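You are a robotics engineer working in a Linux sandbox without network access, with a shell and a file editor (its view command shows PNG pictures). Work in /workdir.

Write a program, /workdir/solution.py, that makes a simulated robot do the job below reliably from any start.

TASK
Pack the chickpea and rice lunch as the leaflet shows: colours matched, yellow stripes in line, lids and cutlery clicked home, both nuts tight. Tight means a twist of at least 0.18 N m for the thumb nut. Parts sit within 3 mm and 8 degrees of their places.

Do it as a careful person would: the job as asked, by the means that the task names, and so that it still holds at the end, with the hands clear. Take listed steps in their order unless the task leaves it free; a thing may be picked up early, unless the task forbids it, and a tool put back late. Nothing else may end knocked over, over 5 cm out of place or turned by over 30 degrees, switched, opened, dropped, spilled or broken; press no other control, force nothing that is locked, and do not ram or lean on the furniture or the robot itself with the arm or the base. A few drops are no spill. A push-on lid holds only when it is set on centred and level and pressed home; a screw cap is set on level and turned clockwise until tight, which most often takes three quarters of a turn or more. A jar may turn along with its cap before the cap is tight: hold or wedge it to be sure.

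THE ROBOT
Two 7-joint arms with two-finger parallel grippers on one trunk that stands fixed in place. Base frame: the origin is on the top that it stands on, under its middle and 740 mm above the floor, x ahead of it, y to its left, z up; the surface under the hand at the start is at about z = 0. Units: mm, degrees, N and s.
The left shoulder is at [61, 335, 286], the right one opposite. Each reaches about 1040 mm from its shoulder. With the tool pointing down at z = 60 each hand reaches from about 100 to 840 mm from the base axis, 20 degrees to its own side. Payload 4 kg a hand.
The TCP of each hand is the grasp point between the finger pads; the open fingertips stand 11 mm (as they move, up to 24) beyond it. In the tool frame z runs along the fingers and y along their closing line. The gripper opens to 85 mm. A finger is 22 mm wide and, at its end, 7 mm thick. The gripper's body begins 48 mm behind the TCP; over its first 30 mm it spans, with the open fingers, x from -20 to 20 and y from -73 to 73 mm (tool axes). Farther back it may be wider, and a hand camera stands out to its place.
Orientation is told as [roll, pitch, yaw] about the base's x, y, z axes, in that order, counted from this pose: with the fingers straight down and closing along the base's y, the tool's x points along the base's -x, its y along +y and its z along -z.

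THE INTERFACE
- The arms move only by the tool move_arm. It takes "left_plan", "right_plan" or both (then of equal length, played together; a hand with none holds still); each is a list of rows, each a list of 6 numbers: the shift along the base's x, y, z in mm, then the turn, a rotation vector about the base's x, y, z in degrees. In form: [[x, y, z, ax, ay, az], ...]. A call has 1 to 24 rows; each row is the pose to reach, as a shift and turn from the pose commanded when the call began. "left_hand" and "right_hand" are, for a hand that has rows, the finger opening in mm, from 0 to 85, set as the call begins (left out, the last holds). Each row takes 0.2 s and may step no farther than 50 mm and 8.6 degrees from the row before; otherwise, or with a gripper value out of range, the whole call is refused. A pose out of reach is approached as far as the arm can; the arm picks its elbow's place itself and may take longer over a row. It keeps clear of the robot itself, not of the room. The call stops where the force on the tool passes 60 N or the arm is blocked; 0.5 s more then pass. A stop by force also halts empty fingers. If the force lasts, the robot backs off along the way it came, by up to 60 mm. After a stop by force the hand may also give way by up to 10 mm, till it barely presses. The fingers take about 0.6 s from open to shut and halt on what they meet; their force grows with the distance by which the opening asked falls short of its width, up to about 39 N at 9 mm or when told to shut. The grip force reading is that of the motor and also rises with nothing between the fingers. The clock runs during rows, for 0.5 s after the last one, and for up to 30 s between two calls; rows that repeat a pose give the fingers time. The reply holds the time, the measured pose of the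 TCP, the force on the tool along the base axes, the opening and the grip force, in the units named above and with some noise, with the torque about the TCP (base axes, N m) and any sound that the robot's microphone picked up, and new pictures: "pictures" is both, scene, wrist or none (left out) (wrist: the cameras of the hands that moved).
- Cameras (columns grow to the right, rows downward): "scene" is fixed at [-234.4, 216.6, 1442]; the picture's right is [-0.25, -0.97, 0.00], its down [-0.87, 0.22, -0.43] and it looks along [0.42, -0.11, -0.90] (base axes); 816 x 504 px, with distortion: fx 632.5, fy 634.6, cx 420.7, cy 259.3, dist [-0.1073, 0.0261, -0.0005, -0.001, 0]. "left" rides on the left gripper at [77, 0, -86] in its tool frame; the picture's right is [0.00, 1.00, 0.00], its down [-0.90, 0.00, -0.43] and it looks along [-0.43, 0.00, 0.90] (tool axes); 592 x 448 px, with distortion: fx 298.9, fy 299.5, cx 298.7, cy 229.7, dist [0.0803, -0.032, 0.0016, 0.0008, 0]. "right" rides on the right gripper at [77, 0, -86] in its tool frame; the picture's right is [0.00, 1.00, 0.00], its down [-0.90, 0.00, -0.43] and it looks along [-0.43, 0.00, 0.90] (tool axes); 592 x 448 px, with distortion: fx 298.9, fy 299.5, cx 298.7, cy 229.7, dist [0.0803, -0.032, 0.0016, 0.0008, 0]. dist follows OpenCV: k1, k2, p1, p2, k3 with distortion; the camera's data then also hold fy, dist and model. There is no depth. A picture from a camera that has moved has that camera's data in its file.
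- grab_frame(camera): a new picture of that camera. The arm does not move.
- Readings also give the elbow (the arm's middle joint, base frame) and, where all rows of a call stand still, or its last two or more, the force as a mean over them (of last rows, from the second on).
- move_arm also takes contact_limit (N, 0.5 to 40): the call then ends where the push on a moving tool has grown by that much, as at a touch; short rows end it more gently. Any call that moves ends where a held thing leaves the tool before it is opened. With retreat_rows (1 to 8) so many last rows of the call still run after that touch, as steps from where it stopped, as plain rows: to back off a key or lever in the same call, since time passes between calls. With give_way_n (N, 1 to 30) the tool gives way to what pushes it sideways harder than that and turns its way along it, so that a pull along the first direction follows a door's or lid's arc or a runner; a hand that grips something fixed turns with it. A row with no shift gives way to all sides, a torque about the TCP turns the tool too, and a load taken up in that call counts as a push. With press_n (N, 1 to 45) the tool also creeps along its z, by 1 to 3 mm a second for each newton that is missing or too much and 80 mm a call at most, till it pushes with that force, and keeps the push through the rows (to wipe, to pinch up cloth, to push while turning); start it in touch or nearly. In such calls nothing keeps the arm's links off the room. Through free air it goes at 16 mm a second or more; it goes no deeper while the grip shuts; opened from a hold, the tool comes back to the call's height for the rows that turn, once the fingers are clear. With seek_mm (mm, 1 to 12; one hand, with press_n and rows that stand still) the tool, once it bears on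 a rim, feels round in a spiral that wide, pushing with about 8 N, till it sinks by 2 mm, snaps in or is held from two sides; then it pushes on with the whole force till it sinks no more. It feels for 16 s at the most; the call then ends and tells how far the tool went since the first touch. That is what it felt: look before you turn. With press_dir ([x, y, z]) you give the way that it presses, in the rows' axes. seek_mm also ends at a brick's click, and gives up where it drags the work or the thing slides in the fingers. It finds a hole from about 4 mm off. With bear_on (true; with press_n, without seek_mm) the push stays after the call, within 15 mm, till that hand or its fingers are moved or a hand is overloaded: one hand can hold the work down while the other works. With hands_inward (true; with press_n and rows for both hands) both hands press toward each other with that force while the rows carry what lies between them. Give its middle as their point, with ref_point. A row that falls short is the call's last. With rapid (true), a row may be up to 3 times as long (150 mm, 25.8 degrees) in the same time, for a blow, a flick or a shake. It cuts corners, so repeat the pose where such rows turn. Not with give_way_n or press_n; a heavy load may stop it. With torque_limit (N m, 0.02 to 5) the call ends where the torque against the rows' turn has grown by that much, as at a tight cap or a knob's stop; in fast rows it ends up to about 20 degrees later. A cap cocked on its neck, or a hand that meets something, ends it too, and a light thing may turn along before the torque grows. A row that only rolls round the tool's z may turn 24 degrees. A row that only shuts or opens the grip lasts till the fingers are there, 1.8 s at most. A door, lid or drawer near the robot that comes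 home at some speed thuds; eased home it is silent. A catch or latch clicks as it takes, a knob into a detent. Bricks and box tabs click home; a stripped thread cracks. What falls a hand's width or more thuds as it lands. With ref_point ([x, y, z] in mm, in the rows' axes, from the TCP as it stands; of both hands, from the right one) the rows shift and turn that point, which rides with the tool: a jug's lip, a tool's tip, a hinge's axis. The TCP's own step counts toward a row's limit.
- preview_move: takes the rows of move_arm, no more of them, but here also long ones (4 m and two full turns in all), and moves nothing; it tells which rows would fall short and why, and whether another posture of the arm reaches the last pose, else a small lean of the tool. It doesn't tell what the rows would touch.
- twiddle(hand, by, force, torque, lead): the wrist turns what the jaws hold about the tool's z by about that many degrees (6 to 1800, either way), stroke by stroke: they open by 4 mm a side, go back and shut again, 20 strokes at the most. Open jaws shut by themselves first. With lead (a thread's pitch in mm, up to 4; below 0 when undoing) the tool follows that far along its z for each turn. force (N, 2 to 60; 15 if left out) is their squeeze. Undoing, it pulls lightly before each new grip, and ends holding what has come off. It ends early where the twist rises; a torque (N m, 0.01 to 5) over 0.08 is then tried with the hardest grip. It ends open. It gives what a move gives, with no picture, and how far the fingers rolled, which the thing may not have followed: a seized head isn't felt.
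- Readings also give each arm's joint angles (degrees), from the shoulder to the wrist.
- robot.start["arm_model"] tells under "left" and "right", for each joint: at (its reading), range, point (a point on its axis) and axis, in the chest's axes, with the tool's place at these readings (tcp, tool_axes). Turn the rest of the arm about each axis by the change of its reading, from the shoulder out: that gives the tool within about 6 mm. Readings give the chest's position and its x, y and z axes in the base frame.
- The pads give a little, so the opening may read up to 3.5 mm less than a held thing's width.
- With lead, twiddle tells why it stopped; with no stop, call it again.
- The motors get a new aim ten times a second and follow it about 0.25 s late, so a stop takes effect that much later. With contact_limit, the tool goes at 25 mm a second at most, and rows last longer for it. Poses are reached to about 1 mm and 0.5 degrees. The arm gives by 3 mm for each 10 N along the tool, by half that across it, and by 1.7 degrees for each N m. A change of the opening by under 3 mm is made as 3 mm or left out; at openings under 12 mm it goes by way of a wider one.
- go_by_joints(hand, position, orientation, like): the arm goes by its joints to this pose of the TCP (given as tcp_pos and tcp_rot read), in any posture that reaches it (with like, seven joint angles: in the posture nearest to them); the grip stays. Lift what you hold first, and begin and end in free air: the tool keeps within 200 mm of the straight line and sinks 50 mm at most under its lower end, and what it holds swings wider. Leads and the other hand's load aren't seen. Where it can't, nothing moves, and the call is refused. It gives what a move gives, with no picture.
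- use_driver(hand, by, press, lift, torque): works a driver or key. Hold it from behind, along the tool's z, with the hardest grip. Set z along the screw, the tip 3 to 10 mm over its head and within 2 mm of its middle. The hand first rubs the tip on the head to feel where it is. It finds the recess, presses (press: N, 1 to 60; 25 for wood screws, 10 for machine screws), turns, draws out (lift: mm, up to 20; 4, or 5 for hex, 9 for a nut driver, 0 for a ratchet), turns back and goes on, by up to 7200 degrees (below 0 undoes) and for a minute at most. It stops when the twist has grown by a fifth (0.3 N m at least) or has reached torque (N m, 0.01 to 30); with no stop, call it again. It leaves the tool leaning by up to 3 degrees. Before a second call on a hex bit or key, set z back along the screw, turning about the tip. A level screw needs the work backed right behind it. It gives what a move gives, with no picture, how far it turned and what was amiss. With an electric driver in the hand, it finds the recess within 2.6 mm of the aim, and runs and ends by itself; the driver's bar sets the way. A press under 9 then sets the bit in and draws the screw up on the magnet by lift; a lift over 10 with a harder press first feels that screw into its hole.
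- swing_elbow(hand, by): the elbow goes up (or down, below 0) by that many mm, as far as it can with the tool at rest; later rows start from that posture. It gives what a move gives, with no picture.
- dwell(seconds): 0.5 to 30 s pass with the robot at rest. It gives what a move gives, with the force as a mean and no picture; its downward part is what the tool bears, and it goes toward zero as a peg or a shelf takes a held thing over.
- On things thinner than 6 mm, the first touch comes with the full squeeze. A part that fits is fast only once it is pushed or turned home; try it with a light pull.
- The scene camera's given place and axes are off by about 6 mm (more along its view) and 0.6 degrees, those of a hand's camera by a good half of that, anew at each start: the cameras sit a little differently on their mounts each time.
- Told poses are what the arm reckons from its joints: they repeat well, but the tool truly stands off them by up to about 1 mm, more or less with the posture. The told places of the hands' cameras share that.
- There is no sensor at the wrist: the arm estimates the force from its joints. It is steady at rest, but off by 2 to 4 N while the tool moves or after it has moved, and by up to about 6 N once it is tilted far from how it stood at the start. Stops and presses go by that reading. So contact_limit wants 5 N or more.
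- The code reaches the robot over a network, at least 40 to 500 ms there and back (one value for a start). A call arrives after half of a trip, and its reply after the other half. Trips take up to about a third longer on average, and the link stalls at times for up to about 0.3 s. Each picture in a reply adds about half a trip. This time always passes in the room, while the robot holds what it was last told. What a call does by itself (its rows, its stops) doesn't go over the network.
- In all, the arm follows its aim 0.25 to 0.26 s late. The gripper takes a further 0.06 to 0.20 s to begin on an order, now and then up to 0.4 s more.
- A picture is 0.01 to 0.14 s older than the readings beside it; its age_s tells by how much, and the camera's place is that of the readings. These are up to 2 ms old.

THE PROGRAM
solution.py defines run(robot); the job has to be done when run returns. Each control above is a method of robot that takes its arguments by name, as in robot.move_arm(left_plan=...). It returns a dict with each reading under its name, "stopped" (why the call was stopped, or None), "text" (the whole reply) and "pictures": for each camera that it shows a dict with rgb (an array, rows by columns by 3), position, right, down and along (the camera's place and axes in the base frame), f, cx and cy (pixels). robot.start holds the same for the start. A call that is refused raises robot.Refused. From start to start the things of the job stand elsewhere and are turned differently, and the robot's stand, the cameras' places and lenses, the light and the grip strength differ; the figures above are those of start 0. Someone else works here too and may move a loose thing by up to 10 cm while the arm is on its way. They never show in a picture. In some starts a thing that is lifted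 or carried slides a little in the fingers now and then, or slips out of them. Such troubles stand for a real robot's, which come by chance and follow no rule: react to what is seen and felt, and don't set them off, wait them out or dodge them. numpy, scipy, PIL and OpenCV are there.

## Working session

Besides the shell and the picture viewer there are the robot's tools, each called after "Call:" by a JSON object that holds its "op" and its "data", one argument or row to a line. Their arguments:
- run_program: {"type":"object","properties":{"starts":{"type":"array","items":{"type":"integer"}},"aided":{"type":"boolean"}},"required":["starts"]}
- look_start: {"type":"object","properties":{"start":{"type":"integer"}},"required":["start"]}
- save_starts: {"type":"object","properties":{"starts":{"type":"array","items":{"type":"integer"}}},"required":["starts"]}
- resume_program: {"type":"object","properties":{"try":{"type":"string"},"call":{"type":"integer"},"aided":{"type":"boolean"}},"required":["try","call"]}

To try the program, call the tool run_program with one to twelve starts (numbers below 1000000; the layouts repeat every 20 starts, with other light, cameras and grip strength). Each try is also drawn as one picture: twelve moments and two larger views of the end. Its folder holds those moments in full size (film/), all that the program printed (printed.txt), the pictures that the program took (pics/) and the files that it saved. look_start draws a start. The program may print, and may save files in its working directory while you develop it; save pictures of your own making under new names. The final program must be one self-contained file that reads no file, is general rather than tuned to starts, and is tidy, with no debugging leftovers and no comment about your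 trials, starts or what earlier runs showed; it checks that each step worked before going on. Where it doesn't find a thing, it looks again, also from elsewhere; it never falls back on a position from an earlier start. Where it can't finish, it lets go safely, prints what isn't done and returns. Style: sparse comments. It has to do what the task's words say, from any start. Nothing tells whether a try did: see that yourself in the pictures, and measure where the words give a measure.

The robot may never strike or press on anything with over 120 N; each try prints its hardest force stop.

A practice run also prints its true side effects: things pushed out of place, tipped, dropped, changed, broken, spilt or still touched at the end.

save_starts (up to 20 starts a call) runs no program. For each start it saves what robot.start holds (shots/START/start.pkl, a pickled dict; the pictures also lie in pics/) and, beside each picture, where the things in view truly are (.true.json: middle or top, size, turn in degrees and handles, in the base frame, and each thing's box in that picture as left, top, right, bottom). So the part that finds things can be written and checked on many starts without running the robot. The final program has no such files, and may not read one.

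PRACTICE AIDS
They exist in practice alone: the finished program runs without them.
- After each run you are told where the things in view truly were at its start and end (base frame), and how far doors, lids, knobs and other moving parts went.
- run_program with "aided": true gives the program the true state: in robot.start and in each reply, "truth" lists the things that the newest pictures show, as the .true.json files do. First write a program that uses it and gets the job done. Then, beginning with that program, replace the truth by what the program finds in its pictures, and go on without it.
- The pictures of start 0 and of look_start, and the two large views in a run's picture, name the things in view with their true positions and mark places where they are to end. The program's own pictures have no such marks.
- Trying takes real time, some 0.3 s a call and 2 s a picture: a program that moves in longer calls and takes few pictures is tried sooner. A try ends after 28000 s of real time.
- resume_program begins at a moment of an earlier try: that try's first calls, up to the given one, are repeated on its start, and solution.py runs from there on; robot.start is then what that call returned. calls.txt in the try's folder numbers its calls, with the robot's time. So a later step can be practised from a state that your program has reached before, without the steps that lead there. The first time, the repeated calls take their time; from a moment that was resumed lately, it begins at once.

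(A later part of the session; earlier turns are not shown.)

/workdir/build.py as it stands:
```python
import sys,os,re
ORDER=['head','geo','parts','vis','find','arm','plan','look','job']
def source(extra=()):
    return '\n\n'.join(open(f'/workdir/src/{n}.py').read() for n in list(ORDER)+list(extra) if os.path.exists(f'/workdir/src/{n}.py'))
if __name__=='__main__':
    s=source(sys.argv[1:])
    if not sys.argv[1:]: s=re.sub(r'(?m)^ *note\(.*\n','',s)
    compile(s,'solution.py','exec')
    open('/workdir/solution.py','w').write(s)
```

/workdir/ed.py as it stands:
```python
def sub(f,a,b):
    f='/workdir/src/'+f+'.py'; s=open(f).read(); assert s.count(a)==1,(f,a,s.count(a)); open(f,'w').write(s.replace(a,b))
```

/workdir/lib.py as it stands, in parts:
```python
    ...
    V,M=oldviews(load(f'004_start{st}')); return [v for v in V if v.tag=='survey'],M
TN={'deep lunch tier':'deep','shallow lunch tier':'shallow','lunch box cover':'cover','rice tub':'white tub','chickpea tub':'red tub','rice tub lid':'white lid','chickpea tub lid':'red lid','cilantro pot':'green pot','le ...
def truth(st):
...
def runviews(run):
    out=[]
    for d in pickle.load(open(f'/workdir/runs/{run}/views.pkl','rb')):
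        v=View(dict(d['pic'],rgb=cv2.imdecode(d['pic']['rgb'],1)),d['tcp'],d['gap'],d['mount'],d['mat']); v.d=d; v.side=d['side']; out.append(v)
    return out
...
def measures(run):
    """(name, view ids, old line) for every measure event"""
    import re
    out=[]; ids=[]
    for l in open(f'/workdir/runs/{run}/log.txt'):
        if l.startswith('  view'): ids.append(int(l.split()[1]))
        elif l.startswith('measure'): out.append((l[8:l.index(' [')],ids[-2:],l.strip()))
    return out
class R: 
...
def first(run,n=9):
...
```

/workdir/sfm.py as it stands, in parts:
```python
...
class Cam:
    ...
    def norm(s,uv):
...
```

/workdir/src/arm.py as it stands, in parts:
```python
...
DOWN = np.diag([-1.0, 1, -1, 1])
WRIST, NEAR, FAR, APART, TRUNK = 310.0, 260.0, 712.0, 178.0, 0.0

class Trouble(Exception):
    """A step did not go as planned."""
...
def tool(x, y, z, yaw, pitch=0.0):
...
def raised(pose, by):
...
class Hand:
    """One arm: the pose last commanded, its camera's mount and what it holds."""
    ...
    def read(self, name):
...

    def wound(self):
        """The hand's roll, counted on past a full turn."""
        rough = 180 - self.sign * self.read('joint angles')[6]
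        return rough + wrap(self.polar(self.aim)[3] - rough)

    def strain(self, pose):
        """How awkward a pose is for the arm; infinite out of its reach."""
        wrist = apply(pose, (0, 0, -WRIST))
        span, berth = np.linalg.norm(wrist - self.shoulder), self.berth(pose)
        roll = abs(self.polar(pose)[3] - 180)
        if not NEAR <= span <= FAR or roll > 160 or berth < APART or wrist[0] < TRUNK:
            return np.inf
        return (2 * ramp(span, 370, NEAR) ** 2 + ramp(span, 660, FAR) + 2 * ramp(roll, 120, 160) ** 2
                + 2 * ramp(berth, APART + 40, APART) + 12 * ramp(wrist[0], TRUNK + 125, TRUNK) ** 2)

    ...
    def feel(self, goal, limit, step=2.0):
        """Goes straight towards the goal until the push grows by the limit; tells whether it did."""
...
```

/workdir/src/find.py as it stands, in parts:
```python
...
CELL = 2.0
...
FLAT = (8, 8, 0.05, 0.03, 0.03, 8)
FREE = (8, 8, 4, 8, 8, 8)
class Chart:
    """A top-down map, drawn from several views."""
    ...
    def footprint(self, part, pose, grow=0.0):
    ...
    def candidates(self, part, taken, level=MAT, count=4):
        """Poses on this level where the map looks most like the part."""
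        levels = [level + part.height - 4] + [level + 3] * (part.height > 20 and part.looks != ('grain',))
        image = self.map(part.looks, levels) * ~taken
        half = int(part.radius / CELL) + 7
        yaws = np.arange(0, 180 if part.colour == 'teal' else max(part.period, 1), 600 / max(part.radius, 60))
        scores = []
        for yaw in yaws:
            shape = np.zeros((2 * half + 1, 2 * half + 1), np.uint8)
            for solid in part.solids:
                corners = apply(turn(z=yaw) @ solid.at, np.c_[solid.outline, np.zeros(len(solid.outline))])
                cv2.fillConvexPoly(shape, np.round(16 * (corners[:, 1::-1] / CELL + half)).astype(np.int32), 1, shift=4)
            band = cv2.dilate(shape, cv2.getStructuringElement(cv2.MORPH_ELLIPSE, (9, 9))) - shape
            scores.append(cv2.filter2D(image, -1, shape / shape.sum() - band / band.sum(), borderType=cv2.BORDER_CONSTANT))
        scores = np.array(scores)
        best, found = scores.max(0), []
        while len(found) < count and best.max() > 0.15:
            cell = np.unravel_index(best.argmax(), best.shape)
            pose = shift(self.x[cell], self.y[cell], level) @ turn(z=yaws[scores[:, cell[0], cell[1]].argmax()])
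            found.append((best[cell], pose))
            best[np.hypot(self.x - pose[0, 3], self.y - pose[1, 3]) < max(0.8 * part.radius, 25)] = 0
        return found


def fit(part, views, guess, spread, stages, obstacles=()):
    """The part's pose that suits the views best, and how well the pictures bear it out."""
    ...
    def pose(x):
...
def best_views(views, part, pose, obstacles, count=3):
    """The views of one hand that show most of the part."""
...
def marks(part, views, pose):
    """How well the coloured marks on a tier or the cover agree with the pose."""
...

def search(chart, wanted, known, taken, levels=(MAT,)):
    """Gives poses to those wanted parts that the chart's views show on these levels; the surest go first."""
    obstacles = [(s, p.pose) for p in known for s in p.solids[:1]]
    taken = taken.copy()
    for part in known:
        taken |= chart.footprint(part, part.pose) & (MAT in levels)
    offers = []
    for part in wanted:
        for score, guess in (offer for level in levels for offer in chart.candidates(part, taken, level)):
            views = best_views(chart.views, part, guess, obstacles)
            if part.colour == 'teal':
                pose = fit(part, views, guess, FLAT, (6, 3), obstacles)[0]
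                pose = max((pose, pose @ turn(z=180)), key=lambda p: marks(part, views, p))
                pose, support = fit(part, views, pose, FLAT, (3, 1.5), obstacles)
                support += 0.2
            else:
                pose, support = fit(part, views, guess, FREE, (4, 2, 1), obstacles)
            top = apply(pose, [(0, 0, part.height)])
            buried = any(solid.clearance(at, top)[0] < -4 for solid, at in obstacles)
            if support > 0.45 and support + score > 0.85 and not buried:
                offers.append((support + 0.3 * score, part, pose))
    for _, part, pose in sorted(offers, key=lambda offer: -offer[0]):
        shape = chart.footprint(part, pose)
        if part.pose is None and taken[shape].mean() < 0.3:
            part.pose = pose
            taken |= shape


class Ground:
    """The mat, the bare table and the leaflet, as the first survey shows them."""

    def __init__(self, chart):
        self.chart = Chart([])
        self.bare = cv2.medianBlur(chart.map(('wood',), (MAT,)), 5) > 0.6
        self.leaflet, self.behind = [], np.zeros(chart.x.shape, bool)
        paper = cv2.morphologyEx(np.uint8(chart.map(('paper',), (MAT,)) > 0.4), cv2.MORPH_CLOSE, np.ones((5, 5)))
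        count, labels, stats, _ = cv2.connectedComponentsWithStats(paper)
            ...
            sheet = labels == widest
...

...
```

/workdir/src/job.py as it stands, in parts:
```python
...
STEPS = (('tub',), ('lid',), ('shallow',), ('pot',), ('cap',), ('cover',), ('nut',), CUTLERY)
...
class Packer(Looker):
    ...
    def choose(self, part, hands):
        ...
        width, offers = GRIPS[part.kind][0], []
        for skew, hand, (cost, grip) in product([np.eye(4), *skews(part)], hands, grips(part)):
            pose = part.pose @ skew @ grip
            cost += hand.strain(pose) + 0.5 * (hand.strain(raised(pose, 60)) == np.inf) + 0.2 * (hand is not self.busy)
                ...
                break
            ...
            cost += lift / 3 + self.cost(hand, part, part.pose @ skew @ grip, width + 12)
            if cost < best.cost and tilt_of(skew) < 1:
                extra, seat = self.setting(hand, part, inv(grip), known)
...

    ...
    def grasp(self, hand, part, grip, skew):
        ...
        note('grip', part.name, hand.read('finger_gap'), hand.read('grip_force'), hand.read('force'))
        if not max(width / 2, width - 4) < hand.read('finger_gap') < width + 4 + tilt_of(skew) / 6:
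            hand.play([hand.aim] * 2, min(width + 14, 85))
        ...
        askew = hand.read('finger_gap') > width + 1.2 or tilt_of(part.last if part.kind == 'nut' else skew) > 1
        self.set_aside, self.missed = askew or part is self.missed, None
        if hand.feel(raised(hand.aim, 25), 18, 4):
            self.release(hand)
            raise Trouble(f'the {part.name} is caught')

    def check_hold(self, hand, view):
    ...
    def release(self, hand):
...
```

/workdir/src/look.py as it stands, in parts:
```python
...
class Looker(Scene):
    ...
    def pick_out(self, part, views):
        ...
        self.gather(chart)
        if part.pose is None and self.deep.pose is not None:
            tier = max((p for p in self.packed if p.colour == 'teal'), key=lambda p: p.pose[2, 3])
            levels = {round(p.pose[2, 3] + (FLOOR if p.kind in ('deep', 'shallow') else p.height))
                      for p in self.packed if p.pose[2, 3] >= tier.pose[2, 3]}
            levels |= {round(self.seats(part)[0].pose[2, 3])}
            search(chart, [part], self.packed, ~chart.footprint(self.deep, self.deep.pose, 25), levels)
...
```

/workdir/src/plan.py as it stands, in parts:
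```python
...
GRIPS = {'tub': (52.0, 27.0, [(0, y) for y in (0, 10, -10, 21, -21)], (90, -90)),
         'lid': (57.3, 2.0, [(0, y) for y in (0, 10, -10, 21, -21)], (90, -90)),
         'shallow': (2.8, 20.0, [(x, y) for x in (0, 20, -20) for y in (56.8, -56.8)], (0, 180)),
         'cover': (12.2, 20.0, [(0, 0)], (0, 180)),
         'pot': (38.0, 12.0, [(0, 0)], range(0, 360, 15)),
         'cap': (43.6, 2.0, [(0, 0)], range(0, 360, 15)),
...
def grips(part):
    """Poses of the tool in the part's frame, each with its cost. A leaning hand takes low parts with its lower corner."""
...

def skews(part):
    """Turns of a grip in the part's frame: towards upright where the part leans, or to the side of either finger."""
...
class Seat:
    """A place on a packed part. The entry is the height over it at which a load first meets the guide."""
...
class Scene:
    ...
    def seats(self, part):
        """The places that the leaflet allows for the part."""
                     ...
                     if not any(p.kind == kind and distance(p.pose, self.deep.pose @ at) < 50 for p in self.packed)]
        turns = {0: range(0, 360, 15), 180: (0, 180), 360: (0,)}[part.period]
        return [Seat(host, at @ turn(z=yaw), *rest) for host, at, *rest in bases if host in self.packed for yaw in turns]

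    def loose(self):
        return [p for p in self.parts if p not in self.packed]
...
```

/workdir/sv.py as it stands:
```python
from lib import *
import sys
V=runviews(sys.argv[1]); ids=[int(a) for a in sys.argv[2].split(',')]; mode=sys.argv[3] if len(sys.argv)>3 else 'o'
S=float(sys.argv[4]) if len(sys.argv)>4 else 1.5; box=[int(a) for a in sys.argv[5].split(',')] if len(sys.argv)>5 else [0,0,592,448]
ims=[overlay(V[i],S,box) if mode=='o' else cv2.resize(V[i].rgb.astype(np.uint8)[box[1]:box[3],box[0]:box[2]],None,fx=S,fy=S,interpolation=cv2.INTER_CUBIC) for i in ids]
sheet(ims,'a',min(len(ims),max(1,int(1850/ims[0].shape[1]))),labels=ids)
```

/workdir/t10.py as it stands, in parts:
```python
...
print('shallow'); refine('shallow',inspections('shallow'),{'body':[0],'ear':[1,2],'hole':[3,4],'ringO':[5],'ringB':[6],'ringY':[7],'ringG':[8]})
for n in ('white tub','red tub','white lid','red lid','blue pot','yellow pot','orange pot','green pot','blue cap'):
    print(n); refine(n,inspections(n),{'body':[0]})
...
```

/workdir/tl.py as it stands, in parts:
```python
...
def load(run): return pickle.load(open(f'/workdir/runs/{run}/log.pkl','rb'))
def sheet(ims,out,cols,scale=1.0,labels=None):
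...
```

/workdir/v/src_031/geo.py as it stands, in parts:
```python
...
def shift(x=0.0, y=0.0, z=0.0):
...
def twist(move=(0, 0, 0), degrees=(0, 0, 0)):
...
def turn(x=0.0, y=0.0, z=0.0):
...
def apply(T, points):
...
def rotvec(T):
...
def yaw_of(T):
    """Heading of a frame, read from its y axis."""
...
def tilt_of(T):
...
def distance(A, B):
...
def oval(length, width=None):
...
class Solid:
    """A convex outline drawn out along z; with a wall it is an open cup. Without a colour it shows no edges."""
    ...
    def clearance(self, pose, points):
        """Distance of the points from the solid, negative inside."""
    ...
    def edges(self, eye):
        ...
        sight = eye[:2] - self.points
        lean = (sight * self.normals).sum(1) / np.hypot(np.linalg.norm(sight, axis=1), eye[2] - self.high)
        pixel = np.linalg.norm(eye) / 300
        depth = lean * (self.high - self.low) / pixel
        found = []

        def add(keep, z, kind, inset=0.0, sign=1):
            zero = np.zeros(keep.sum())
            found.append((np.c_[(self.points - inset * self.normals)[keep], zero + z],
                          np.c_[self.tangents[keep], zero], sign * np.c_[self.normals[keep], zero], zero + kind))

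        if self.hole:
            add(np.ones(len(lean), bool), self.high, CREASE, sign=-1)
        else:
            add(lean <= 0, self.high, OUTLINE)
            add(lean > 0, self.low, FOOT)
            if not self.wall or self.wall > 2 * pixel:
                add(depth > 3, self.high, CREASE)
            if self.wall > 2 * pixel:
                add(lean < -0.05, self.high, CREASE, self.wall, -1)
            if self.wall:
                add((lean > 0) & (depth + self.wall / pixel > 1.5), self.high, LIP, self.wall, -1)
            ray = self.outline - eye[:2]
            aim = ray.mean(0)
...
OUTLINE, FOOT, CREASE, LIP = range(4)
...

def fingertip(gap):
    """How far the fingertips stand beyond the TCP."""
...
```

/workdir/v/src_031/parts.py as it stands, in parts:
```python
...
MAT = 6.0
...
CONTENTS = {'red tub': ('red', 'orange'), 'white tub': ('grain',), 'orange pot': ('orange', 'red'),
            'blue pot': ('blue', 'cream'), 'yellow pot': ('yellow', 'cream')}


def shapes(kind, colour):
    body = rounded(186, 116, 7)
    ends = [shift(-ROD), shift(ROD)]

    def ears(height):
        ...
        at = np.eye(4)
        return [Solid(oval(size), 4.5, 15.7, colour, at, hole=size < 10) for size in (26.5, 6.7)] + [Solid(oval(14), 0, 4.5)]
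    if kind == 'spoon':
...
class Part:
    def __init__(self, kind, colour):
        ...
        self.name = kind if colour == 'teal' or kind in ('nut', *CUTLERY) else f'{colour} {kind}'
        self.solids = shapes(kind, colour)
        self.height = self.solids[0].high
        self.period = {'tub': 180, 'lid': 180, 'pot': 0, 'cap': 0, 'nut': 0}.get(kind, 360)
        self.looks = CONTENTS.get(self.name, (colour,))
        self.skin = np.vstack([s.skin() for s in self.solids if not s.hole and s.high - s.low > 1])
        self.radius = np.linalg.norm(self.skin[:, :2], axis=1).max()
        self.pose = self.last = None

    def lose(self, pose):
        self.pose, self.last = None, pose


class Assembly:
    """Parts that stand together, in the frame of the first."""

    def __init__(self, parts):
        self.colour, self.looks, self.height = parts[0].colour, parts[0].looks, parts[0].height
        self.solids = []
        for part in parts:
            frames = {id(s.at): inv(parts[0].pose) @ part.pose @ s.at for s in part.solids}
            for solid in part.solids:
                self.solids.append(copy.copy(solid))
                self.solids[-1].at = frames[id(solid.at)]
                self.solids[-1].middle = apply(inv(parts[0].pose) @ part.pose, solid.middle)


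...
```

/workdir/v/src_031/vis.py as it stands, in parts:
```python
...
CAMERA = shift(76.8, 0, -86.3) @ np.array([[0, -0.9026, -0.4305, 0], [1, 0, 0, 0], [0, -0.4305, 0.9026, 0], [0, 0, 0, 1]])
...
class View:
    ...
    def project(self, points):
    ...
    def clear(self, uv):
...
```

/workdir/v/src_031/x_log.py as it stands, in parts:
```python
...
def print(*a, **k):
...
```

View /workdir/v/a.png

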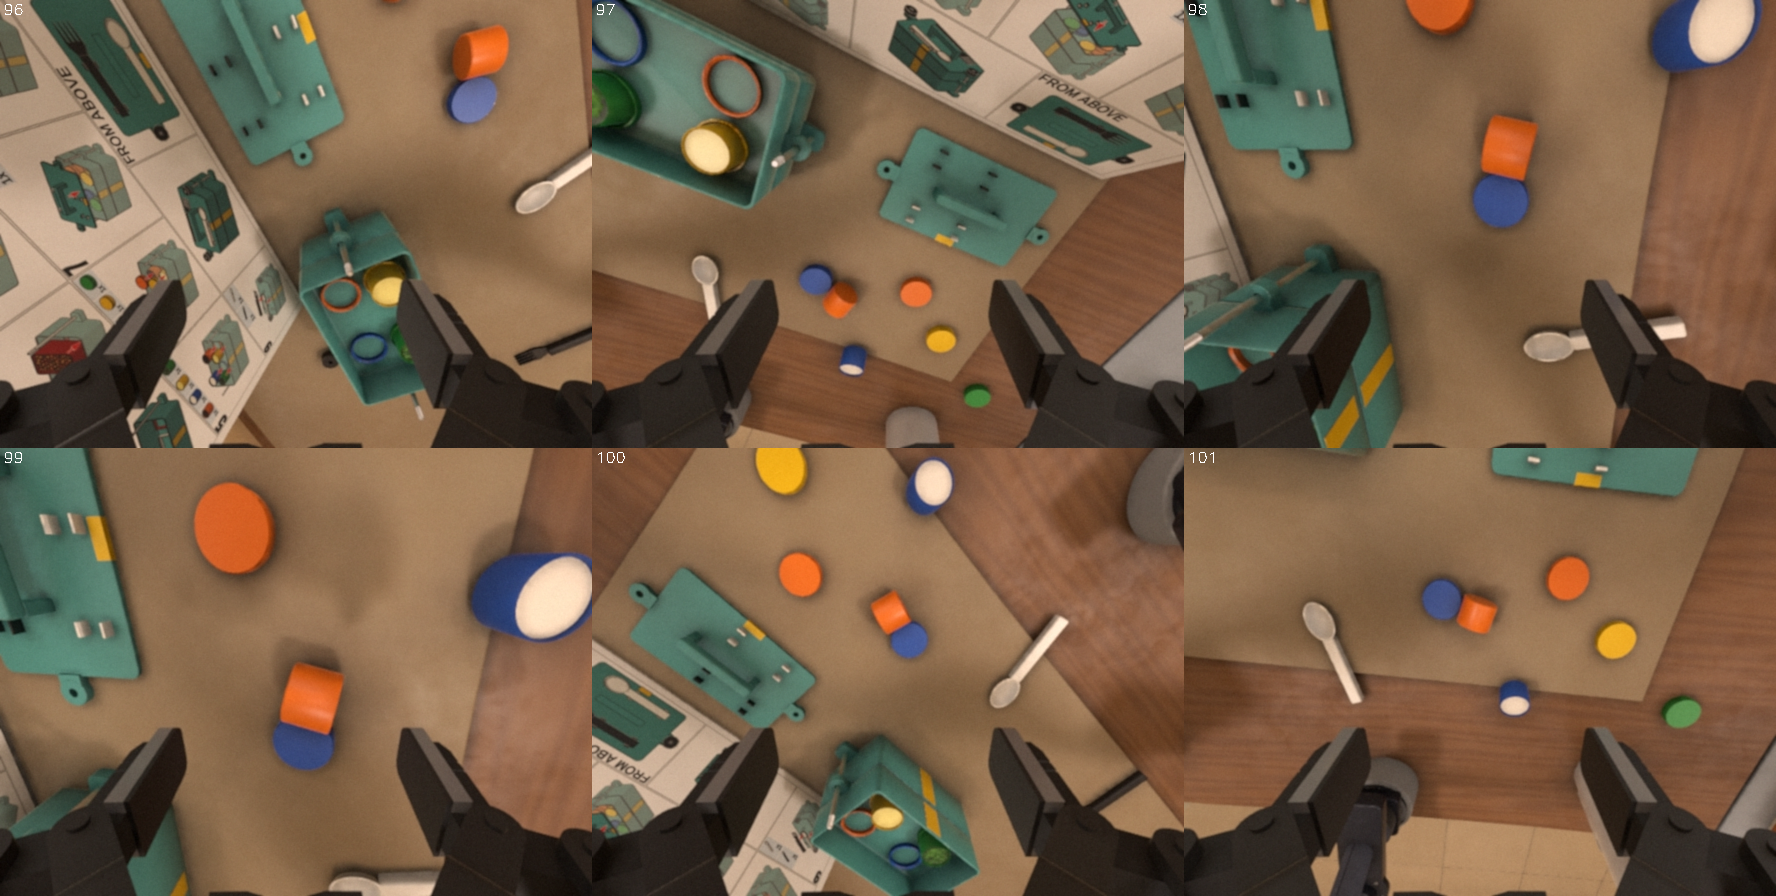

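```bash
cd /workdir; export OMP_NUM_THREADS=1 OPENBLAS_NUM_THREADS=1; cp -r src v/src_034; cat > t40.py <<'E'
from lib import *
for j in R.start['arm_model']['left']['joints'] if 'joints' in R.start['arm_model']['left'] else [R.start['arm_model']['left']]: print(j)
ims=[]
def crop(v,p,r=34):
    u=v.project(np.array([p],float))[0]; k=r*300/np.linalg.norm(v.pose[:3,3]-p)
    return cv2.resize(cv2.getRectSubPix(v.rgb,(int(2*k),int(2*k)),tuple(u.astype(float))).astype(np.uint8),(260,260),interpolation=cv2.INTER_CUBIC)
V=runviews('034_start125')
p=np.array([139,343,12.])
best=sorted([(np.linalg.norm(v.pose[:3,3]-p),i) for i,v in enumerate(V) if i>138 and v.clear(v.project(p[None])[None])[0,0]>.5])[:3]
print(best)
ims+=[crop(V[i],p,24) for _,i in best]
for n,ids,l in measures('034_start125'):
    if n in('nut','green pot','orange pot','yellow pot','blue cap','white tub','red lid','white lid'):
        v=V[ids[1]]; q=[float(a) for a in l[l.index('[')+1:].split()[:3]]; q[2]+=Part(n.split()[-1],'red').height
        ims.append(crop(v,np.array(q),24 if n=='nut' else 34 if n[-3:] in('pot','cap') else 60))
sheet(ims,'a',7)
E
python3 t40.py; grep -n -A6 slipped runs/026_start81/log.txt | cut -c1-150 | head -20
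```

```text
{'at': [6.17, 21.14, -29.48, 91.17, 10.82, 70.52, 142.4], 'range': [[-175.0, 175.0], [-126.0, 126.0], [-175.0, 175.0], [2.0, 145.0], [-175.0, 175.0], [-117.0, 117.0], [-175.0, 175.0]], 'point': [[60.0, 330.0, -128.3], [60.6, 335.3, 0.0], [136.7, 333.5, 196.3], [208.6, 320.2, 393.6], [360.8, 195.0, 325.4], [439.8, 133.8, 290.1], [439.7, 133.6, 122.6]], 'axis': [[0.0, 0.0, -1.0], [0.1075, 0.9942, 0.0], [0.3586, -0.0388, 0.9327], [0.55, 0.8161, -0.1775], [0.7468, -0.5757, -0.3329], [0.6104, 0.7921, -0.0004], [0.0002, -0.0007, -1.0]], 'slides': [False, False, False, False, False, False, False], 'tcp': [439.8, 133.5, -19.4], 'tool_axes': [[-1.0, 0.0003, -0.0002], [0.0003, 1.0, -0.0007], [0.0002, -0.0007, -1.0]]}
[(np.float64(209.8058509999107), 139), (np.float64(441.9166245977579), 143), (np.float64(452.6577261523605), 142)]
57:TROUBLE the white tub slipped out of the fingers
58-  view 37 call 123 left [418.4 98.5 269.7 y76.4 t0.1] (-0.10 -0.05 -0.15) [22, 19, -14, 91, 5, 70, 66]
59-  view 38 call 126 left [418.7 98.4 269.8 y-143.6 t0.3] (0.05 -0.10 -0.10) [41, 18, 11, 92, -4, 70, -66]
60-  view 39 call 129 left [359.9 520.3 330.4 y60.3 t0.3] (-0.05 0.15 0.20) [-27, 6, 6, 96, -1, 78, 153]
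61-  view 40 call 131 left [569.9 390.1 330.0 y59.9 t0.1] (-0.05 0.05 0.00) [-6, 28, 2, 65, -1, 87, 128]
62-  view 41 call 133 left [329.9 290.1 329.9 y60.0 t0.1] (-0.05 0.05 -0.05) [4, -5, -4, 107, 0, 78, 112]
63-  view 42 call 135 left [329.8 60.0 330.0 y60.0 t0.1] (-0.10 0.00 0.00) [27, 11, -22, 90, 4, 79, 71]
```

View /workdir/v/a.png

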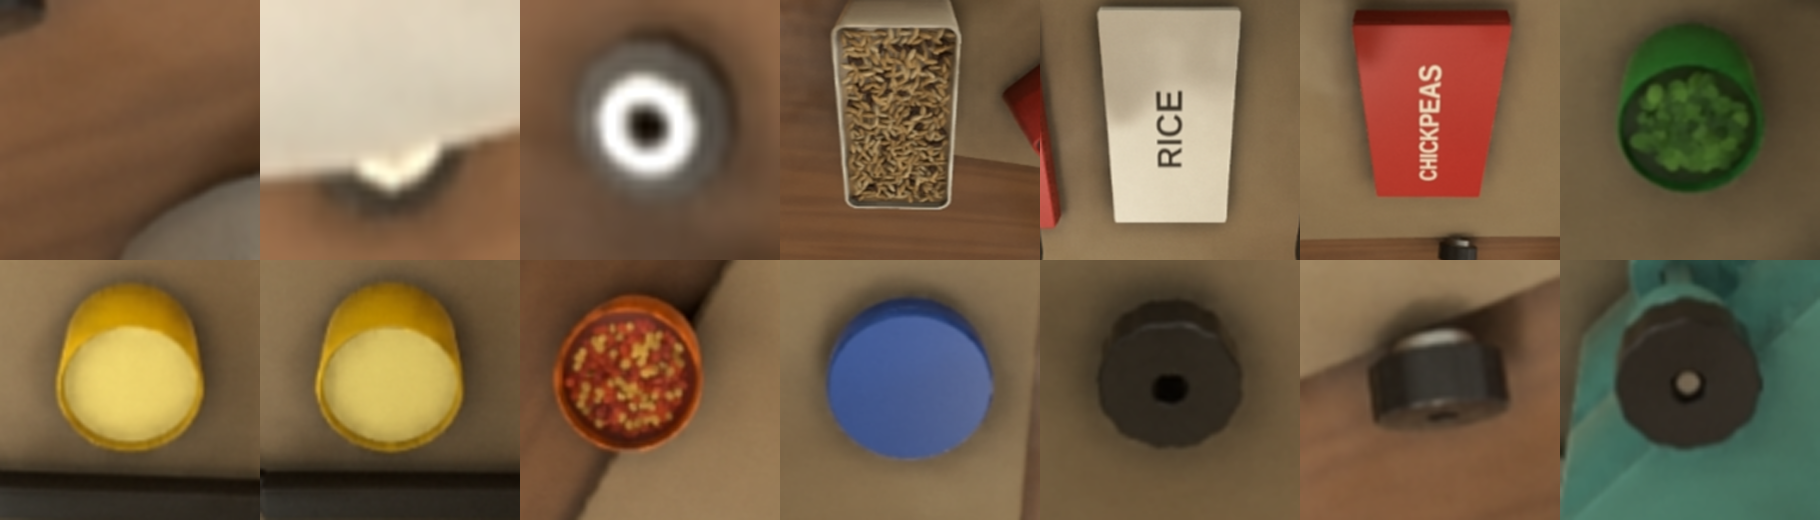

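```bash
cd /workdir; export OMP_NUM_THREADS=1 OPENBLAS_NUM_THREADS=1
cat > e1.py <<'E'
from ed import sub
# ---- edges from any side
sub('geo','''        lean = (sight * self.normals).sum(1) / np.hypot(np.linalg.norm(sight, axis=1), eye[2] - self.high)
''','''        lean = (sight * self.normals).sum(1) / np.hypot(np.linalg.norm(sight, axis=1), eye[2] - self.high)
        wall = self.wall * (eye[2] > self.high)
''')
sub('geo','''        def add(keep, z, kind, inset=0.0, sign=1):
            zero = np.zeros(keep.sum())
            found.append((np.c_[(self.points - inset * self.normals)[keep], zero + z],
                          np.c_[self.tangents[keep], zero], sign * np.c_[self.normals[keep], zero], zero + kind))

        if self.hole:
            add(np.ones(len(lean), bool), self.high, CREASE, sign=-1)
        else:
            add(lean <= 0, self.high, OUTLINE)
            add(lean > 0, self.low, FOOT)
            if not self.wall or self.wall > 2 * pixel:
                add(depth > 3, self.high, CREASE)
            if self.wall > 2 * pixel:
                add(lean < -0.05, self.high, CREASE, self.wall, -1)
            if self.wall:
                add((lean > 0) & (depth + self.wall / pixel > 1.5), self.high, LIP, self.wall, -1)
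''','''        def add(keep, z, kind, inset=0.0, out=1, up=0):
            zero = np.zeros(keep.sum())
            found.append((np.c_[(self.points - inset * self.normals)[keep], zero + z],
                          np.c_[self.tangents[keep], zero], np.c_[out * self.normals[keep], zero + up], zero + kind))

        if self.hole:
            add(np.full(len(lean), eye[2] > self.high), self.high, CREASE, out=-1)
        else:
            for z, up in ((self.high, 1), (self.low, -1)):
                facing = up * (eye[2] - z) > 0
                add((lean <= 0) == facing, z, OUTLINE if facing else FOOT, up=up)
                if facing and up * self.at[2, 2] > 0.5 and not 0 < wall <= 2 * pixel:
                    add(depth > 3, z, CREASE)
            if wall > 2 * pixel:
                add(lean < -0.05, self.high, CREASE, wall, -1)
            if wall:
                add((lean > 0) & (depth + wall / pixel > 1.5), self.high, LIP, wall, -1)
''')
sub('geo','''def fingertip(gap):''','''def carried(solids, frame):
    """Copies of the solids in another frame."""
    frames = {id(s.at): frame @ s.at for s in solids}
    copies = [copy.copy(s) for s in solids]
    for solid in copies:
        solid.at, solid.middle = frames[id(solid.at)], apply(frame, solid.middle)
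    return copies


def fingertip(gap):''')
# ---- lies
sub('parts','''            'blue pot': ('blue', 'cream'), 'yellow pot': ('yellow', 'cream')}
''','''            'blue pot': ('blue', 'cream'), 'yellow pot': ('yellow', 'cream')}
# The ways in which a fallen part can lie, each turned so that the fingers close along y.
ON_SIDE, ON_TOP, ACROSS = turn(y=90), turn(y=180), turn(z=90)
LIES = {'tub': (ON_SIDE @ ACROSS, ON_TOP @ ACROSS, turn(x=90) @ ACROSS), 'lid': (ON_SIDE @ ACROSS, ON_TOP @ ACROSS),
        **dict.fromkeys(('pot', 'cap', 'nut'), (ON_SIDE, ON_TOP))}
TURNS = {0: range(0, 360, 15), 180: (0, 180), 360: (0,)}
''')
sub('parts','''+ [Solid(oval(14), 0, 4.5)]''','''+ [Solid(oval(14), 0, 4.5, 'steel')]''')
sub('parts','''        self.solids = shapes(kind, colour)
        self.height = self.solids[0].high
        self.period = {'tub': 180, 'lid': 180, 'pot': 0, 'cap': 0, 'nut': 0}.get(kind, 360)
        self.looks = CONTENTS.get(self.name, (colour,))
        self.skin = np.vstack([s.skin() for s in self.solids if not s.hole and s.high - s.low > 1])
        self.radius = np.linalg.norm(self.skin[:, :2], axis=1).max()
        self.pose = self.last = None
''','''        self.pose = self.last = None
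        self.lay(np.eye(4))

    def lay(self, lie):
        """Models the part as it lies when turned like this."""
        solids = shapes(self.kind, self.colour)
        skin = apply(lie, np.vstack([s.skin() for s in solids if not s.hole and s.high - s.low > 1]))
        self.tipped = tilt_of(lie) > 1
        foot = np.r_[(skin.min(0) + skin.max(0))[:2] / 2, skin[:, 2].min()] * self.tipped
        self.lie, self.skin = shift(*-foot) @ lie, skin - foot
        self.solids = carried(solids, self.lie)
        self.height = self.skin[:, 2].max() if self.tipped else solids[0].high
        self.radius = np.linalg.norm(self.skin[:, :2], axis=1).max()
        self.period = {'tub': 180, 'lid': 180, 'pot': 0, 'cap': 0, 'nut': 0}.get(self.kind, 360) if lie[0, 2] < 0.5 else 360
        self.looks = CONTENTS.get(self.name, (self.colour,))
        if self.tipped:
            self.looks = tuple({self.colour, *self.looks} - {'grain'})
        return self
''')
sub('parts','''        self.solids = []
        for part in parts:
            frames = {id(s.at): inv(parts[0].pose) @ part.pose @ s.at for s in part.solids}
            for solid in part.solids:
                self.solids.append(copy.copy(solid))
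                self.solids[-1].at = frames[id(solid.at)]
                self.solids[-1].middle = apply(inv(parts[0].pose) @ part.pose, solid.middle)
''','''        self.solids = [s for part in parts for s in carried(part.solids, inv(parts[0].pose) @ part.pose)]
''')
sub('plan','''        turns = {0: range(0, 360, 15), 180: (0, 180), 360: (0,)}[part.period]
        return [Seat(host, at @ turn(z=yaw), *rest) for host, at, *rest in bases if host in self.packed for yaw in turns]
''','''        return [Seat(host, at @ turn(z=yaw), *rest) for host, at, *rest in bases if host in self.packed
                for yaw in TURNS[part.period]]
''')
sub('plan','''def skews(part):''','''def tipping_grips(part):
    """Grips on an overturned part. From a strong lean the hand can swing it a quarter turn and still put it down."""
    far = part.skin.max(0)[::2]
    for cost, yaw, lean in ((0, 0, 55), (0.3, 0, 50), (0.5, 0, 60), (0, 180, 35), (0.3, 180, 40), (0.5, 180, 30),
                            (5, 0, 0), (5, 180, 0)):
        back = np.array([np.sin(np.radians(lean)), np.cos(np.radians(lean))])
        x, z = np.max([(0, far[1] / 2) - 8 * back, (2 - far[0], 2) + 11 * back[::-1], far - 26], 0)
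        grip = tool(x, 0, z, yaw, -lean if yaw else lean) @ shift(z=-fingertip(GRIPS[part.kind][0]))
        for heading in TURNS[part.period]:
            yield cost, turn(z=heading) @ grip


def righted(lie, grip):
    """The lie after the quarter turn."""
    axis = np.cross((0, 0, 1), grip[:3, 2])
    lie = twist(degrees=90 * axis / np.linalg.norm(axis)) @ lie
    return np.eye(4) if tilt_of(lie) < 45 else turn(z=-np.degrees(np.arctan2(lie[1, 2], lie[0, 2]))) @ lie


def skews(part):''')
sub('job','''        for skew, hand, (cost, grip) in product([np.eye(4), *skews(part)], hands, grips(part)):
''','''        ways = ([np.eye(4)], tipping_grips(part)) if part.tipped else ([np.eye(4), *skews(part)], grips(part))
        for hand, skew, (cost, grip) in product(hands, *ways):
''')
sub('job','''            if cost < best.cost and tilt_of(skew) < 1:''','''            if cost < best.cost and tilt_of(skew) < 1 and not part.tipped:''')
sub('job','''        if not max(width / 2, width - 4) < hand''','''        if not max(width / 2, width - 4 - 5 * part.tipped) < hand''')
sub('job','''        self.set_aside, self.missed = askew or part is self.missed, None
        if hand.feel(raised(hand.aim, 25), 18, 4):
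            self.release(hand)
            raise Trouble(f'the {part.name} is caught')
''','''        self.set_aside, self.missed = askew or part.tipped or part is self.missed, None
        if hand.feel(raised(hand.aim, 25), 18, 4):
            self.release(hand)
            raise Trouble(f'the {part.name} is caught')
        if part.tipped and tilt_of(grip @ DOWN) > 20:
            hand.hold = hand.hold @ part.lie
            hand.hold = hand.hold @ inv(part.lay(righted(part.lie, grip)).lie)
''')
sub('arm','''        if not NEAR <= span <= FAR or roll > 160 or berth < APART or wrist[0] < TRUNK:
            return np.inf
''','''        if not NEAR <= span <= FAR or roll > 160 or berth < APART or wrist[0] < TRUNK or self.bend(pose) > 106:
            return np.inf
''')
sub('arm','''    def wound(self):''','''    def bend(self, pose):
        """The angle between the hand and the forearm while the elbow is up."""
        out = apply(pose, (0, 0, -WRIST)) - self.shoulder
        span, across = np.linalg.norm(out), np.hypot(*out[:2])
        slope = np.arctan2(out[2], across) - np.arccos((span ** 2 + FOREARM ** 2 - UPPER_ARM ** 2) / (2 * span * FOREARM))
        return np.degrees(np.arccos(np.r_[np.cos(slope) * out[:2] / across, np.sin(slope)] @ pose[:3, 2]))

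    def wound(self):''')
sub('arm','''WRIST, NEAR, FAR, APART, TRUNK = 310.0, 260.0, 712.0, 178.0, 0.0''','''UPPER_ARM, FOREARM, WRIST = 421.0, 314.0, 310.0
NEAR, FAR, APART, TRUNK = 260.0, 712.0, 178.0, 0.0''')
# ---- search
sub('find','''            for solid in part.solids:
                corners = apply(turn(z=yaw) @ solid.at, np.c_[solid.outline, np.zeros(len(solid.outline))])
                cv2.fillConvexPoly(shape, np.round(16 * (corners[:, 1::-1] / CELL + half)).astype(np.int32), 1, shift=4)
''','''            for solid in part.solids:
                corners = apply(turn(z=yaw), solid.skin(3))[:, 1::-1] / CELL + half
                cv2.fillConvexPoly(shape, cv2.convexHull(np.round(16 * corners).astype(np.int32)), 1, shift=4)
''')
E
python3 e1.py; cat > t41.py <<'E'
from lib import *
import re
H={s:Hand(R,s) for s in('left','right')}; out=[]
for run in('034_start125','034_start120','033_start0','034_start127'):
    D=pickle.load(open(f'runs/{run}/views.pkl','rb'))
    J=[eval(l[l.rindex('['):]) for l in open(f'runs/{run}/log.txt') if l.startswith('  view')]
    for d,j in zip(D,J):
        p=d['pic']; T=shift(*d['tcp']); T[:3,:3]=np.stack([p['right'],p['down'],p['along']],1)@CAMERA[:3,:3].T
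        out.append((H[d['side']].bend(T),j[5],tilt_of(T@DOWN)))
out=np.array(out); e=out[:,0]-abs(out[:,1]); print(e.mean(),e.std(),e.min(),e.max(),out[:,0].max()); print(out[out[:,2]>15][:12])
E
python3 t41.py
```

```text
-1.336499188628934 2.517420910388698 -16.684279114170593 10.045192553183686 116.78720554918327
[[59.14 59.   19.7 ]
 [50.12 51.   19.66]
 [29.78 29.   17.22]
 [27.32 27.   17.25]
 [87.12 88.   19.98]
 [77.49 79.   20.26]
 [95.19 95.   19.57]
 [64.73 65.   19.84]
 [57.09 58.   19.18]
 [57.1  58.   19.18]
 [89.62 90.   19.7 ]
 [83.7  84.   19.97]]
```

```bash
cd /workdir; export OMP_NUM_THREADS=1 OPENBLAS_NUM_THREADS=1; cat > e2.py <<'E'
from ed import sub
s=open('src/find.py').read()
a=s.index('def search('); b=s.index('class Ground')
s=s[:a]+'''def spot(chart, part, obstacles, taken, levels):
    """The poses of the part that the chart's views bear out, each with its merit."""
    for score, guess in (offer for level in levels for offer in chart.candidates(part, taken, level)):
        views = best_views(chart.views, part, guess, obstacles)
        if part.colour == 'teal':
            pose = fit(part, views, guess, FLAT, (6, 3), obstacles)[0]
            pose = max((pose, pose @ turn(z=180)), key=lambda p: marks(part, views, p))
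            pose, support = fit(part, views, pose, FLAT, (3, 1.5), obstacles)
            support += 0.2
        else:
            pose, support = fit(part, views, guess, FREE, (4, 2, 1), obstacles)
        core = apply(pose, [(0, 0, part.height), (0, 0, 0.65 * part.height)])
        buried = any(solid.clearance(at, core).min() < -4 for solid, at in obstacles)
        if support > 0.45 and support + score > 0.85 and not buried:
            yield support + 0.3 * score - 0.05 * part.tipped, part, pose


def search(chart, wanted, known, taken, levels=(MAT,)):
    """Gives poses to those wanted parts that the chart's views show on these levels; the surest go first."""
    obstacles = [(s, p.pose) for p in known for s in p.solids[:1]]
    taken = taken.copy()
    for part in known:
        taken |= chart.footprint(part, part.pose) & (MAT in levels)
    offers = [(*offer, part) for part in wanted
              for lie in (np.eye(4), *(() if part.last is None else LIES.get(part.kind, ())))
              for offer in spot(chart, copy.copy(part).lay(lie), obstacles, taken, levels)]
    for _, model, pose, part in sorted(offers, key=lambda offer: -offer[0]):
        shape = chart.footprint(model, pose)
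        if part.pose is None and taken[shape].mean() < 0.3:
            part.lay(model.lie).pose = pose
            taken |= shape


'''+s[b:]
open('src/find.py','w').write(s)
sub('look','''        if part.pose is None and self.deep.pose is not None:
''','''        if part.pose is None and self.deep.pose is not None and (part.last is None or distance(part.last, self.deep.pose) < 320):
''')
sub('look','''{round(self.seats(part)[0].pose[2, 3])}''','''{round(seat.pose[2, 3]) for seat in self.seats(part)}''')
sub('parts','''        solids = shapes(self.kind, self.colour)
        skin = apply(lie,''','''        solids, lie = shapes(self.kind, self.colour), twist(degrees=rotvec(lie))
        skin = apply(lie,''')
E
python3 e2.py; cat > t42.py <<'E'
from lib import *
import sys
def state(run,k):
    raw=pickle.load(open(f'runs/{run}/views.pkl','rb')); V=runviews(run)
    J=Packer(R); J.ground=Ground(Chart(first(run)))
    for p,(n,pose,pk) in zip(J.parts,raw[k]['parts']): p.pose=pose
    J.packed+=[p for kinds in STEPS for p,(n,pose,pk) in zip(J.parts,raw[k]['parts']) if pk and p.kind in kinds]
    for v in V:
        v.mount=next(u.mount for u in V[k:]+V[k::-1] if u.side==v.side)
    return J,V
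def trial(run,ids,name,last):
    J,V=state(run,ids[0]); part=[p for p in J.parts if p.name==name and p.pose is None][0]; part.last=shift(*last)
    g=search.__globals__; old=g['spot']
    def sp(*a):
        for o in old(*a):
            if o[1].name==name: print('   offer %.2f'%o[0],o[1].lie[:3,2].round(),o[2][:3,3],round(yaw_of(o[2])),round(tilt_of(o[2])))
            yield o
    g['spot']=sp; t=time.time()
    J.pick_out(part,[V[i] for i in ids]); g['spot']=old
    print(run,ids,name,None if part.pose is None else (part.lie[:3,2].round(),part.pose[:3,3],yaw_of(part.pose),tilt_of(part.pose)),round(time.time()-t,1))
    return J,V,part
if __name__=='__main__':
    trial('034_start119',[96,97],'orange pot',(480,-90,100))
    trial('034_start119',[100,101],'orange pot',(480,-90,100))
    trial('034_start125',list(range(138,149)),'nut',(400,100,100))
    trial('026_start81',list(range(37,48)),'white tub',(418,98,100))
    trial('033_start5',[174,175],'orange cap',(450,100,100))
E
grep -n -A14 "nut slipped" runs/034_start125/log.txt | cut -c1-90; python3 t42.py
```

```text
389:TROUBLE the nut slipped out of the fingers
390-  view 142 call 566 right [157.2 260.7 353.9 y-168.9 t0.1] (0.04 0.02 -0.05) [83, 44, 
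391-  view 143 call 569 right [157.1 260.7 353.8 y-29.1 t0.1] (-0.01 0.02 -0.10) [77, 45, 
392-located nut [471.2 52.7 120.8 y-0.0 t2.1]
393-===== nut 0.78 left [0.0 0.0 27.0 y45.0 t0.0] 0.00 True
394-  view 144 call 576 left [503.9 83.7 256.9 y44.8 t2.1] (0.00 -0.22 -0.13) [10, 35, -34
395-  view 145 call 578 left [466.9 45.9 207.5 y44.9 t2.1] (0.11 -0.18 -0.18) [15, 36, -33
396-measure nut [473.7 54.1 119.8 y-0.4 t2.7] 0.95 [479.4 56.3 6.0 y-0.3 t0.0] 0.21 True
397-  view 146 call 584 left [473.3 52.7 146.3 y89.5 t2.7] (-0.05 -0.13 -0.48) [23, 37, -2
398-before [-0.3 0.8 0.0 y0.0 t0.0] 0.71 False 0.50
399-grip nut 24.80 29.50 [-1.5, 0.8, 0.5]
400-  view 147 call 585 left [473.2 52.7 146.3 y89.5 t2.7] (-0.15 -0.13 -0.48) [23, 37, -2
401-held (-0.98 0.03 -0.47)
402-put down nut [406.0 -25.0 32.5 y-180.0 t0.0]
403-  call 588 move_arm stopped in row 22 (left hand): the force on the tool passed its li
   offer 0.72 [0. 0. 1.] [ 287.39 -111.54    8.2 ] -3 12
   offer 1.11 [1. 0. 0.] [ 282.32 -110.03    3.02] 167 1
   offer 0.76 [ 0.  0. -1.] [ 287.4  -111.36    8.07] 1 13
034_start119 [96, 97] orange pot (array([1., 0., 0.]), array([ 282.32, -110.03,    3.02]), np.float64(166.71248365727428), np.float64(1.415059492013573)) 0.9
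   offer 1.05 [1. 0. 0.] [ 285.64 -109.65    4.67] 166 2
   offer 0.66 [ 0.  0. -1.] [ 288.02 -109.48    0.96] -2 10
034_start119 [100, 101] orange pot (array([1., 0., 0.]), array([ 285.64, -109.65,    4.67]), np.float64(165.6345352747126), np.float64(2.310218775102344)) 0.9Traceback (most recent call last):
  File "/workdir/t42.py", line 25, in <module>
    trial('034_start125',list(range(138,149)),'nut',(400,100,100))
    ~~~~~^^^^^^^^^^^^^^^^^^^^^^^^^^^^^^^^^^^^^^^^^^^^^^^^^^^^^^^^^
  File "/workdir/t42.py", line 12, in trial
    J,V=state(run,ids[0]); part=[p for p in J.parts if p.name==name and p.pose is None][0]; part.last=shift(*last)
                                ~~~~~~~~~~~~~~~~~~~~~~~~~~~~~~~~~~~~~~~~~~~~~~~~~~~~~~~^^^
IndexError: list index out of range
```

```bash
cd /workdir; export OMP_NUM_THREADS=1 OPENBLAS_NUM_THREADS=1; python3 - <<'E'
from ed import sub
sub('parts','''        solids, lie = shapes(self.kind, self.colour), twist(degrees=rotvec(lie))
''','''        solids = shapes(self.kind, self.colour)
''')
E
sed -i "s/list(range(138,149))/[142,143]/; /034_start119/d" t42.py; python3 t42.py; python3 sv.py 026_start81 37,38 r 1.4
```

```text
Traceback (most recent call last):
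  File "/workdir/t42.py", line 23, in <module>
    trial('034_start125',[142,143],'nut',(400,100,100))
    ~~~~~^^^^^^^^^^^^^^^^^^^^^^^^^^^^^^^^^^^^^^^^^^^^^^
  File "/workdir/t42.py", line 19, in trial
    J.pick_out(part,[V[i] for i in ids]); g['spot']=old
    ~~~~~~~~~~^^^^^^^^^^^^^^^^^^^^^^^^^^
  File "/workdir/src/look.py", line 139, in pick_out
    self.gather(chart)
    ~~~~~~~~~~~^^^^^^^
  File "/workdir/src/look.py", line 87, in gather
    search(chart, [p for p in group if p.pose is None], self.standing(), self.ground.behind)
    ~~~~~~^^^^^^^^^^^^^^^^^^^^^^^^^^^^^^^^^^^^^^^^^^^^^^^^^^^^^^^^^^^^^^^^^^^^^^^^^^^^^^^^^^
  File "/workdir/src/find.py", line 139, in search
    for offer in spot(chart, copy.copy(part).lay(lie), obstacles, taken, levels)]
                 ~~~~^^^^^^^^^^^^^^^^^^^^^^^^^^^^^^^^^^^^^^^^^^^^^^^^^^^^^^^^^^^
  File "/workdir/t42.py", line 15, in sp
    for o in old(*a):
             ~~~^^^^
  File "/workdir/src/find.py", line 116, in spot
    for score, guess in (offer for level in levels for offer in chart.candidates(part, taken, level)):
                        ^^^^^^^^^^^^^^^^^^^^^^^^^^^^^^^^^^^^^^^^^^^^^^^^^^^^^^^^^^^^^^^^^^^^^^^^^^^^^
  File "/workdir/src/find.py", line 116, in <genexpr>
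    for score, guess in (offer for level in levels for offer in chart.candidates(part, taken, level)):
                                                                ~~~~~~~~~~~~~~~~^^^^^^^^^^^^^^^^^^^^
  File "/workdir/src/find.py", line 54, in candidates
    levels = [level + part.height - 4] + [level + 3] * (part.height > 20 and part.looks != ('grain',))
                                         ~~~~~~~~~~~~^~~~~~~~~~~~~~~~~~~~~~~~~~~~~~~~~~~~~~~~~~~~~~~~~
TypeError: can't multiply sequence by non-int of type 'numpy.bool'
```

View /workdir/v/a.png

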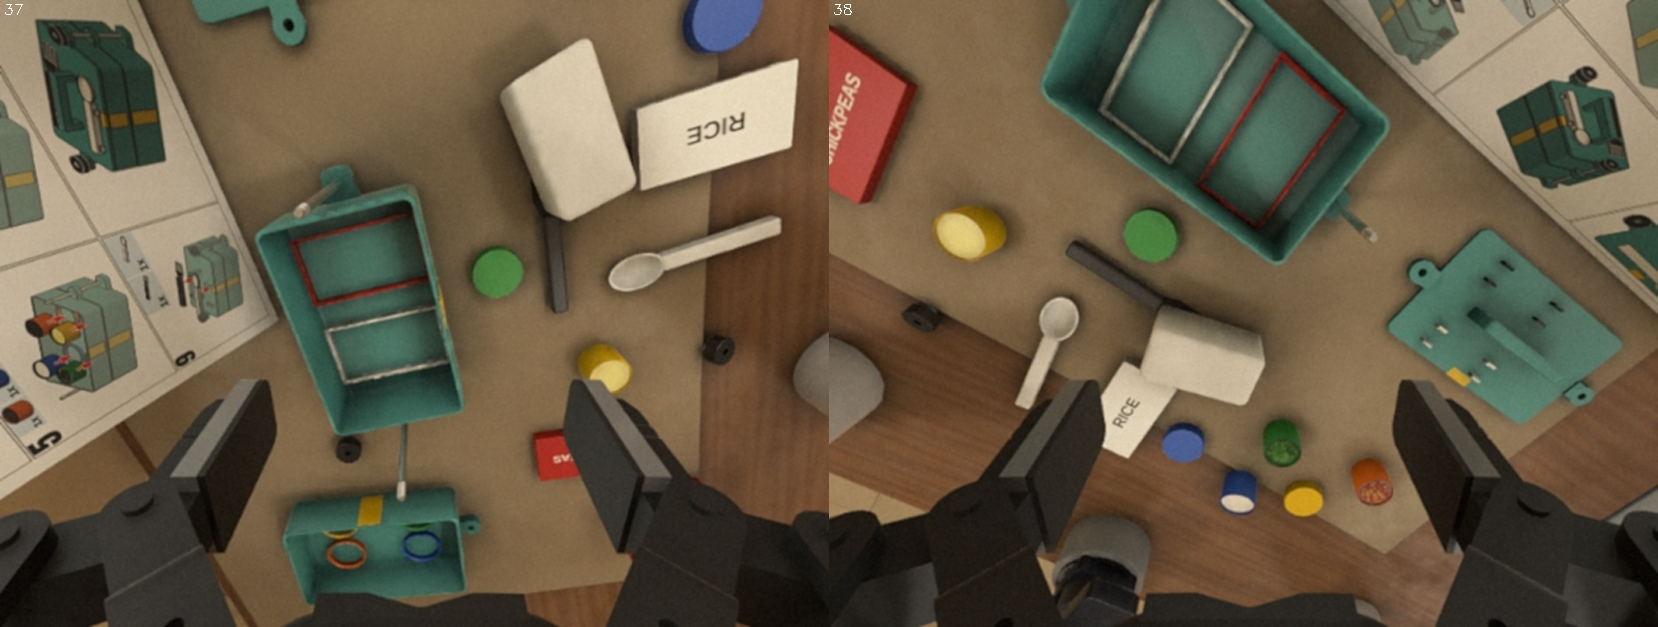

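```bash
cd /workdir; export OMP_NUM_THREADS=1 OPENBLAS_NUM_THREADS=1; python3 - <<'E'
from ed import sub
sub('parts','''self.skin[:, 2].max() if self.tipped''','''float(self.skin[:, 2].max()) if self.tipped''')
E
python3 t42.py
```

```text
   offer 0.71 [0. 0. 1.] [450.88  66.38 138.12] 0 3
   offer 0.74 [0. 0. 1.] [483.5   45.71 112.83] 0 2
   offer 0.77 [1. 0. 0.] [471.8   51.41 119.29] 120 2
   offer 0.68 [ 0.  0. -1.] [476.24  48.99 119.89] 0 2
   offer 0.68 [ 0.  0. -1.] [486.46  43.09 114.32] 0 2
034_start125 [142, 143] nut (array([1., 0., 0.]), array([471.8 ,  51.41, 119.29]), np.float64(119.9306760925863), np.float64(1.8922935529655776)) 3.4
   offer 0.93 [ 0.  0. -1.] [303.86  63.43   6.99] 105 3
   offer 0.77 [ 0. -1.  0.] [300.    61.06   5.96] 106 7
026_start81 [37, 38, 39, 40, 41, 42, 43, 44, 45, 46, 47] white tub (array([ 0.,  0., -1.]), array([303.86,  63.43,   6.99]), np.float64(105.23935799186586), np.float64(3.4882094738625353)) 3.2
   offer 0.74 [1. 0. 0.] [446.6   77.1   72.39] 91 8
   offer 0.74 [1. 0. 0.] [446.13  77.02  78.46] 92 6
033_start5 [174, 175] orange cap (array([1., 0., 0.]), array([446.6 ,  77.1 ,  72.39]), np.float64(91.03208180777601), np.float64(7.687990588045596)) 3.6
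```

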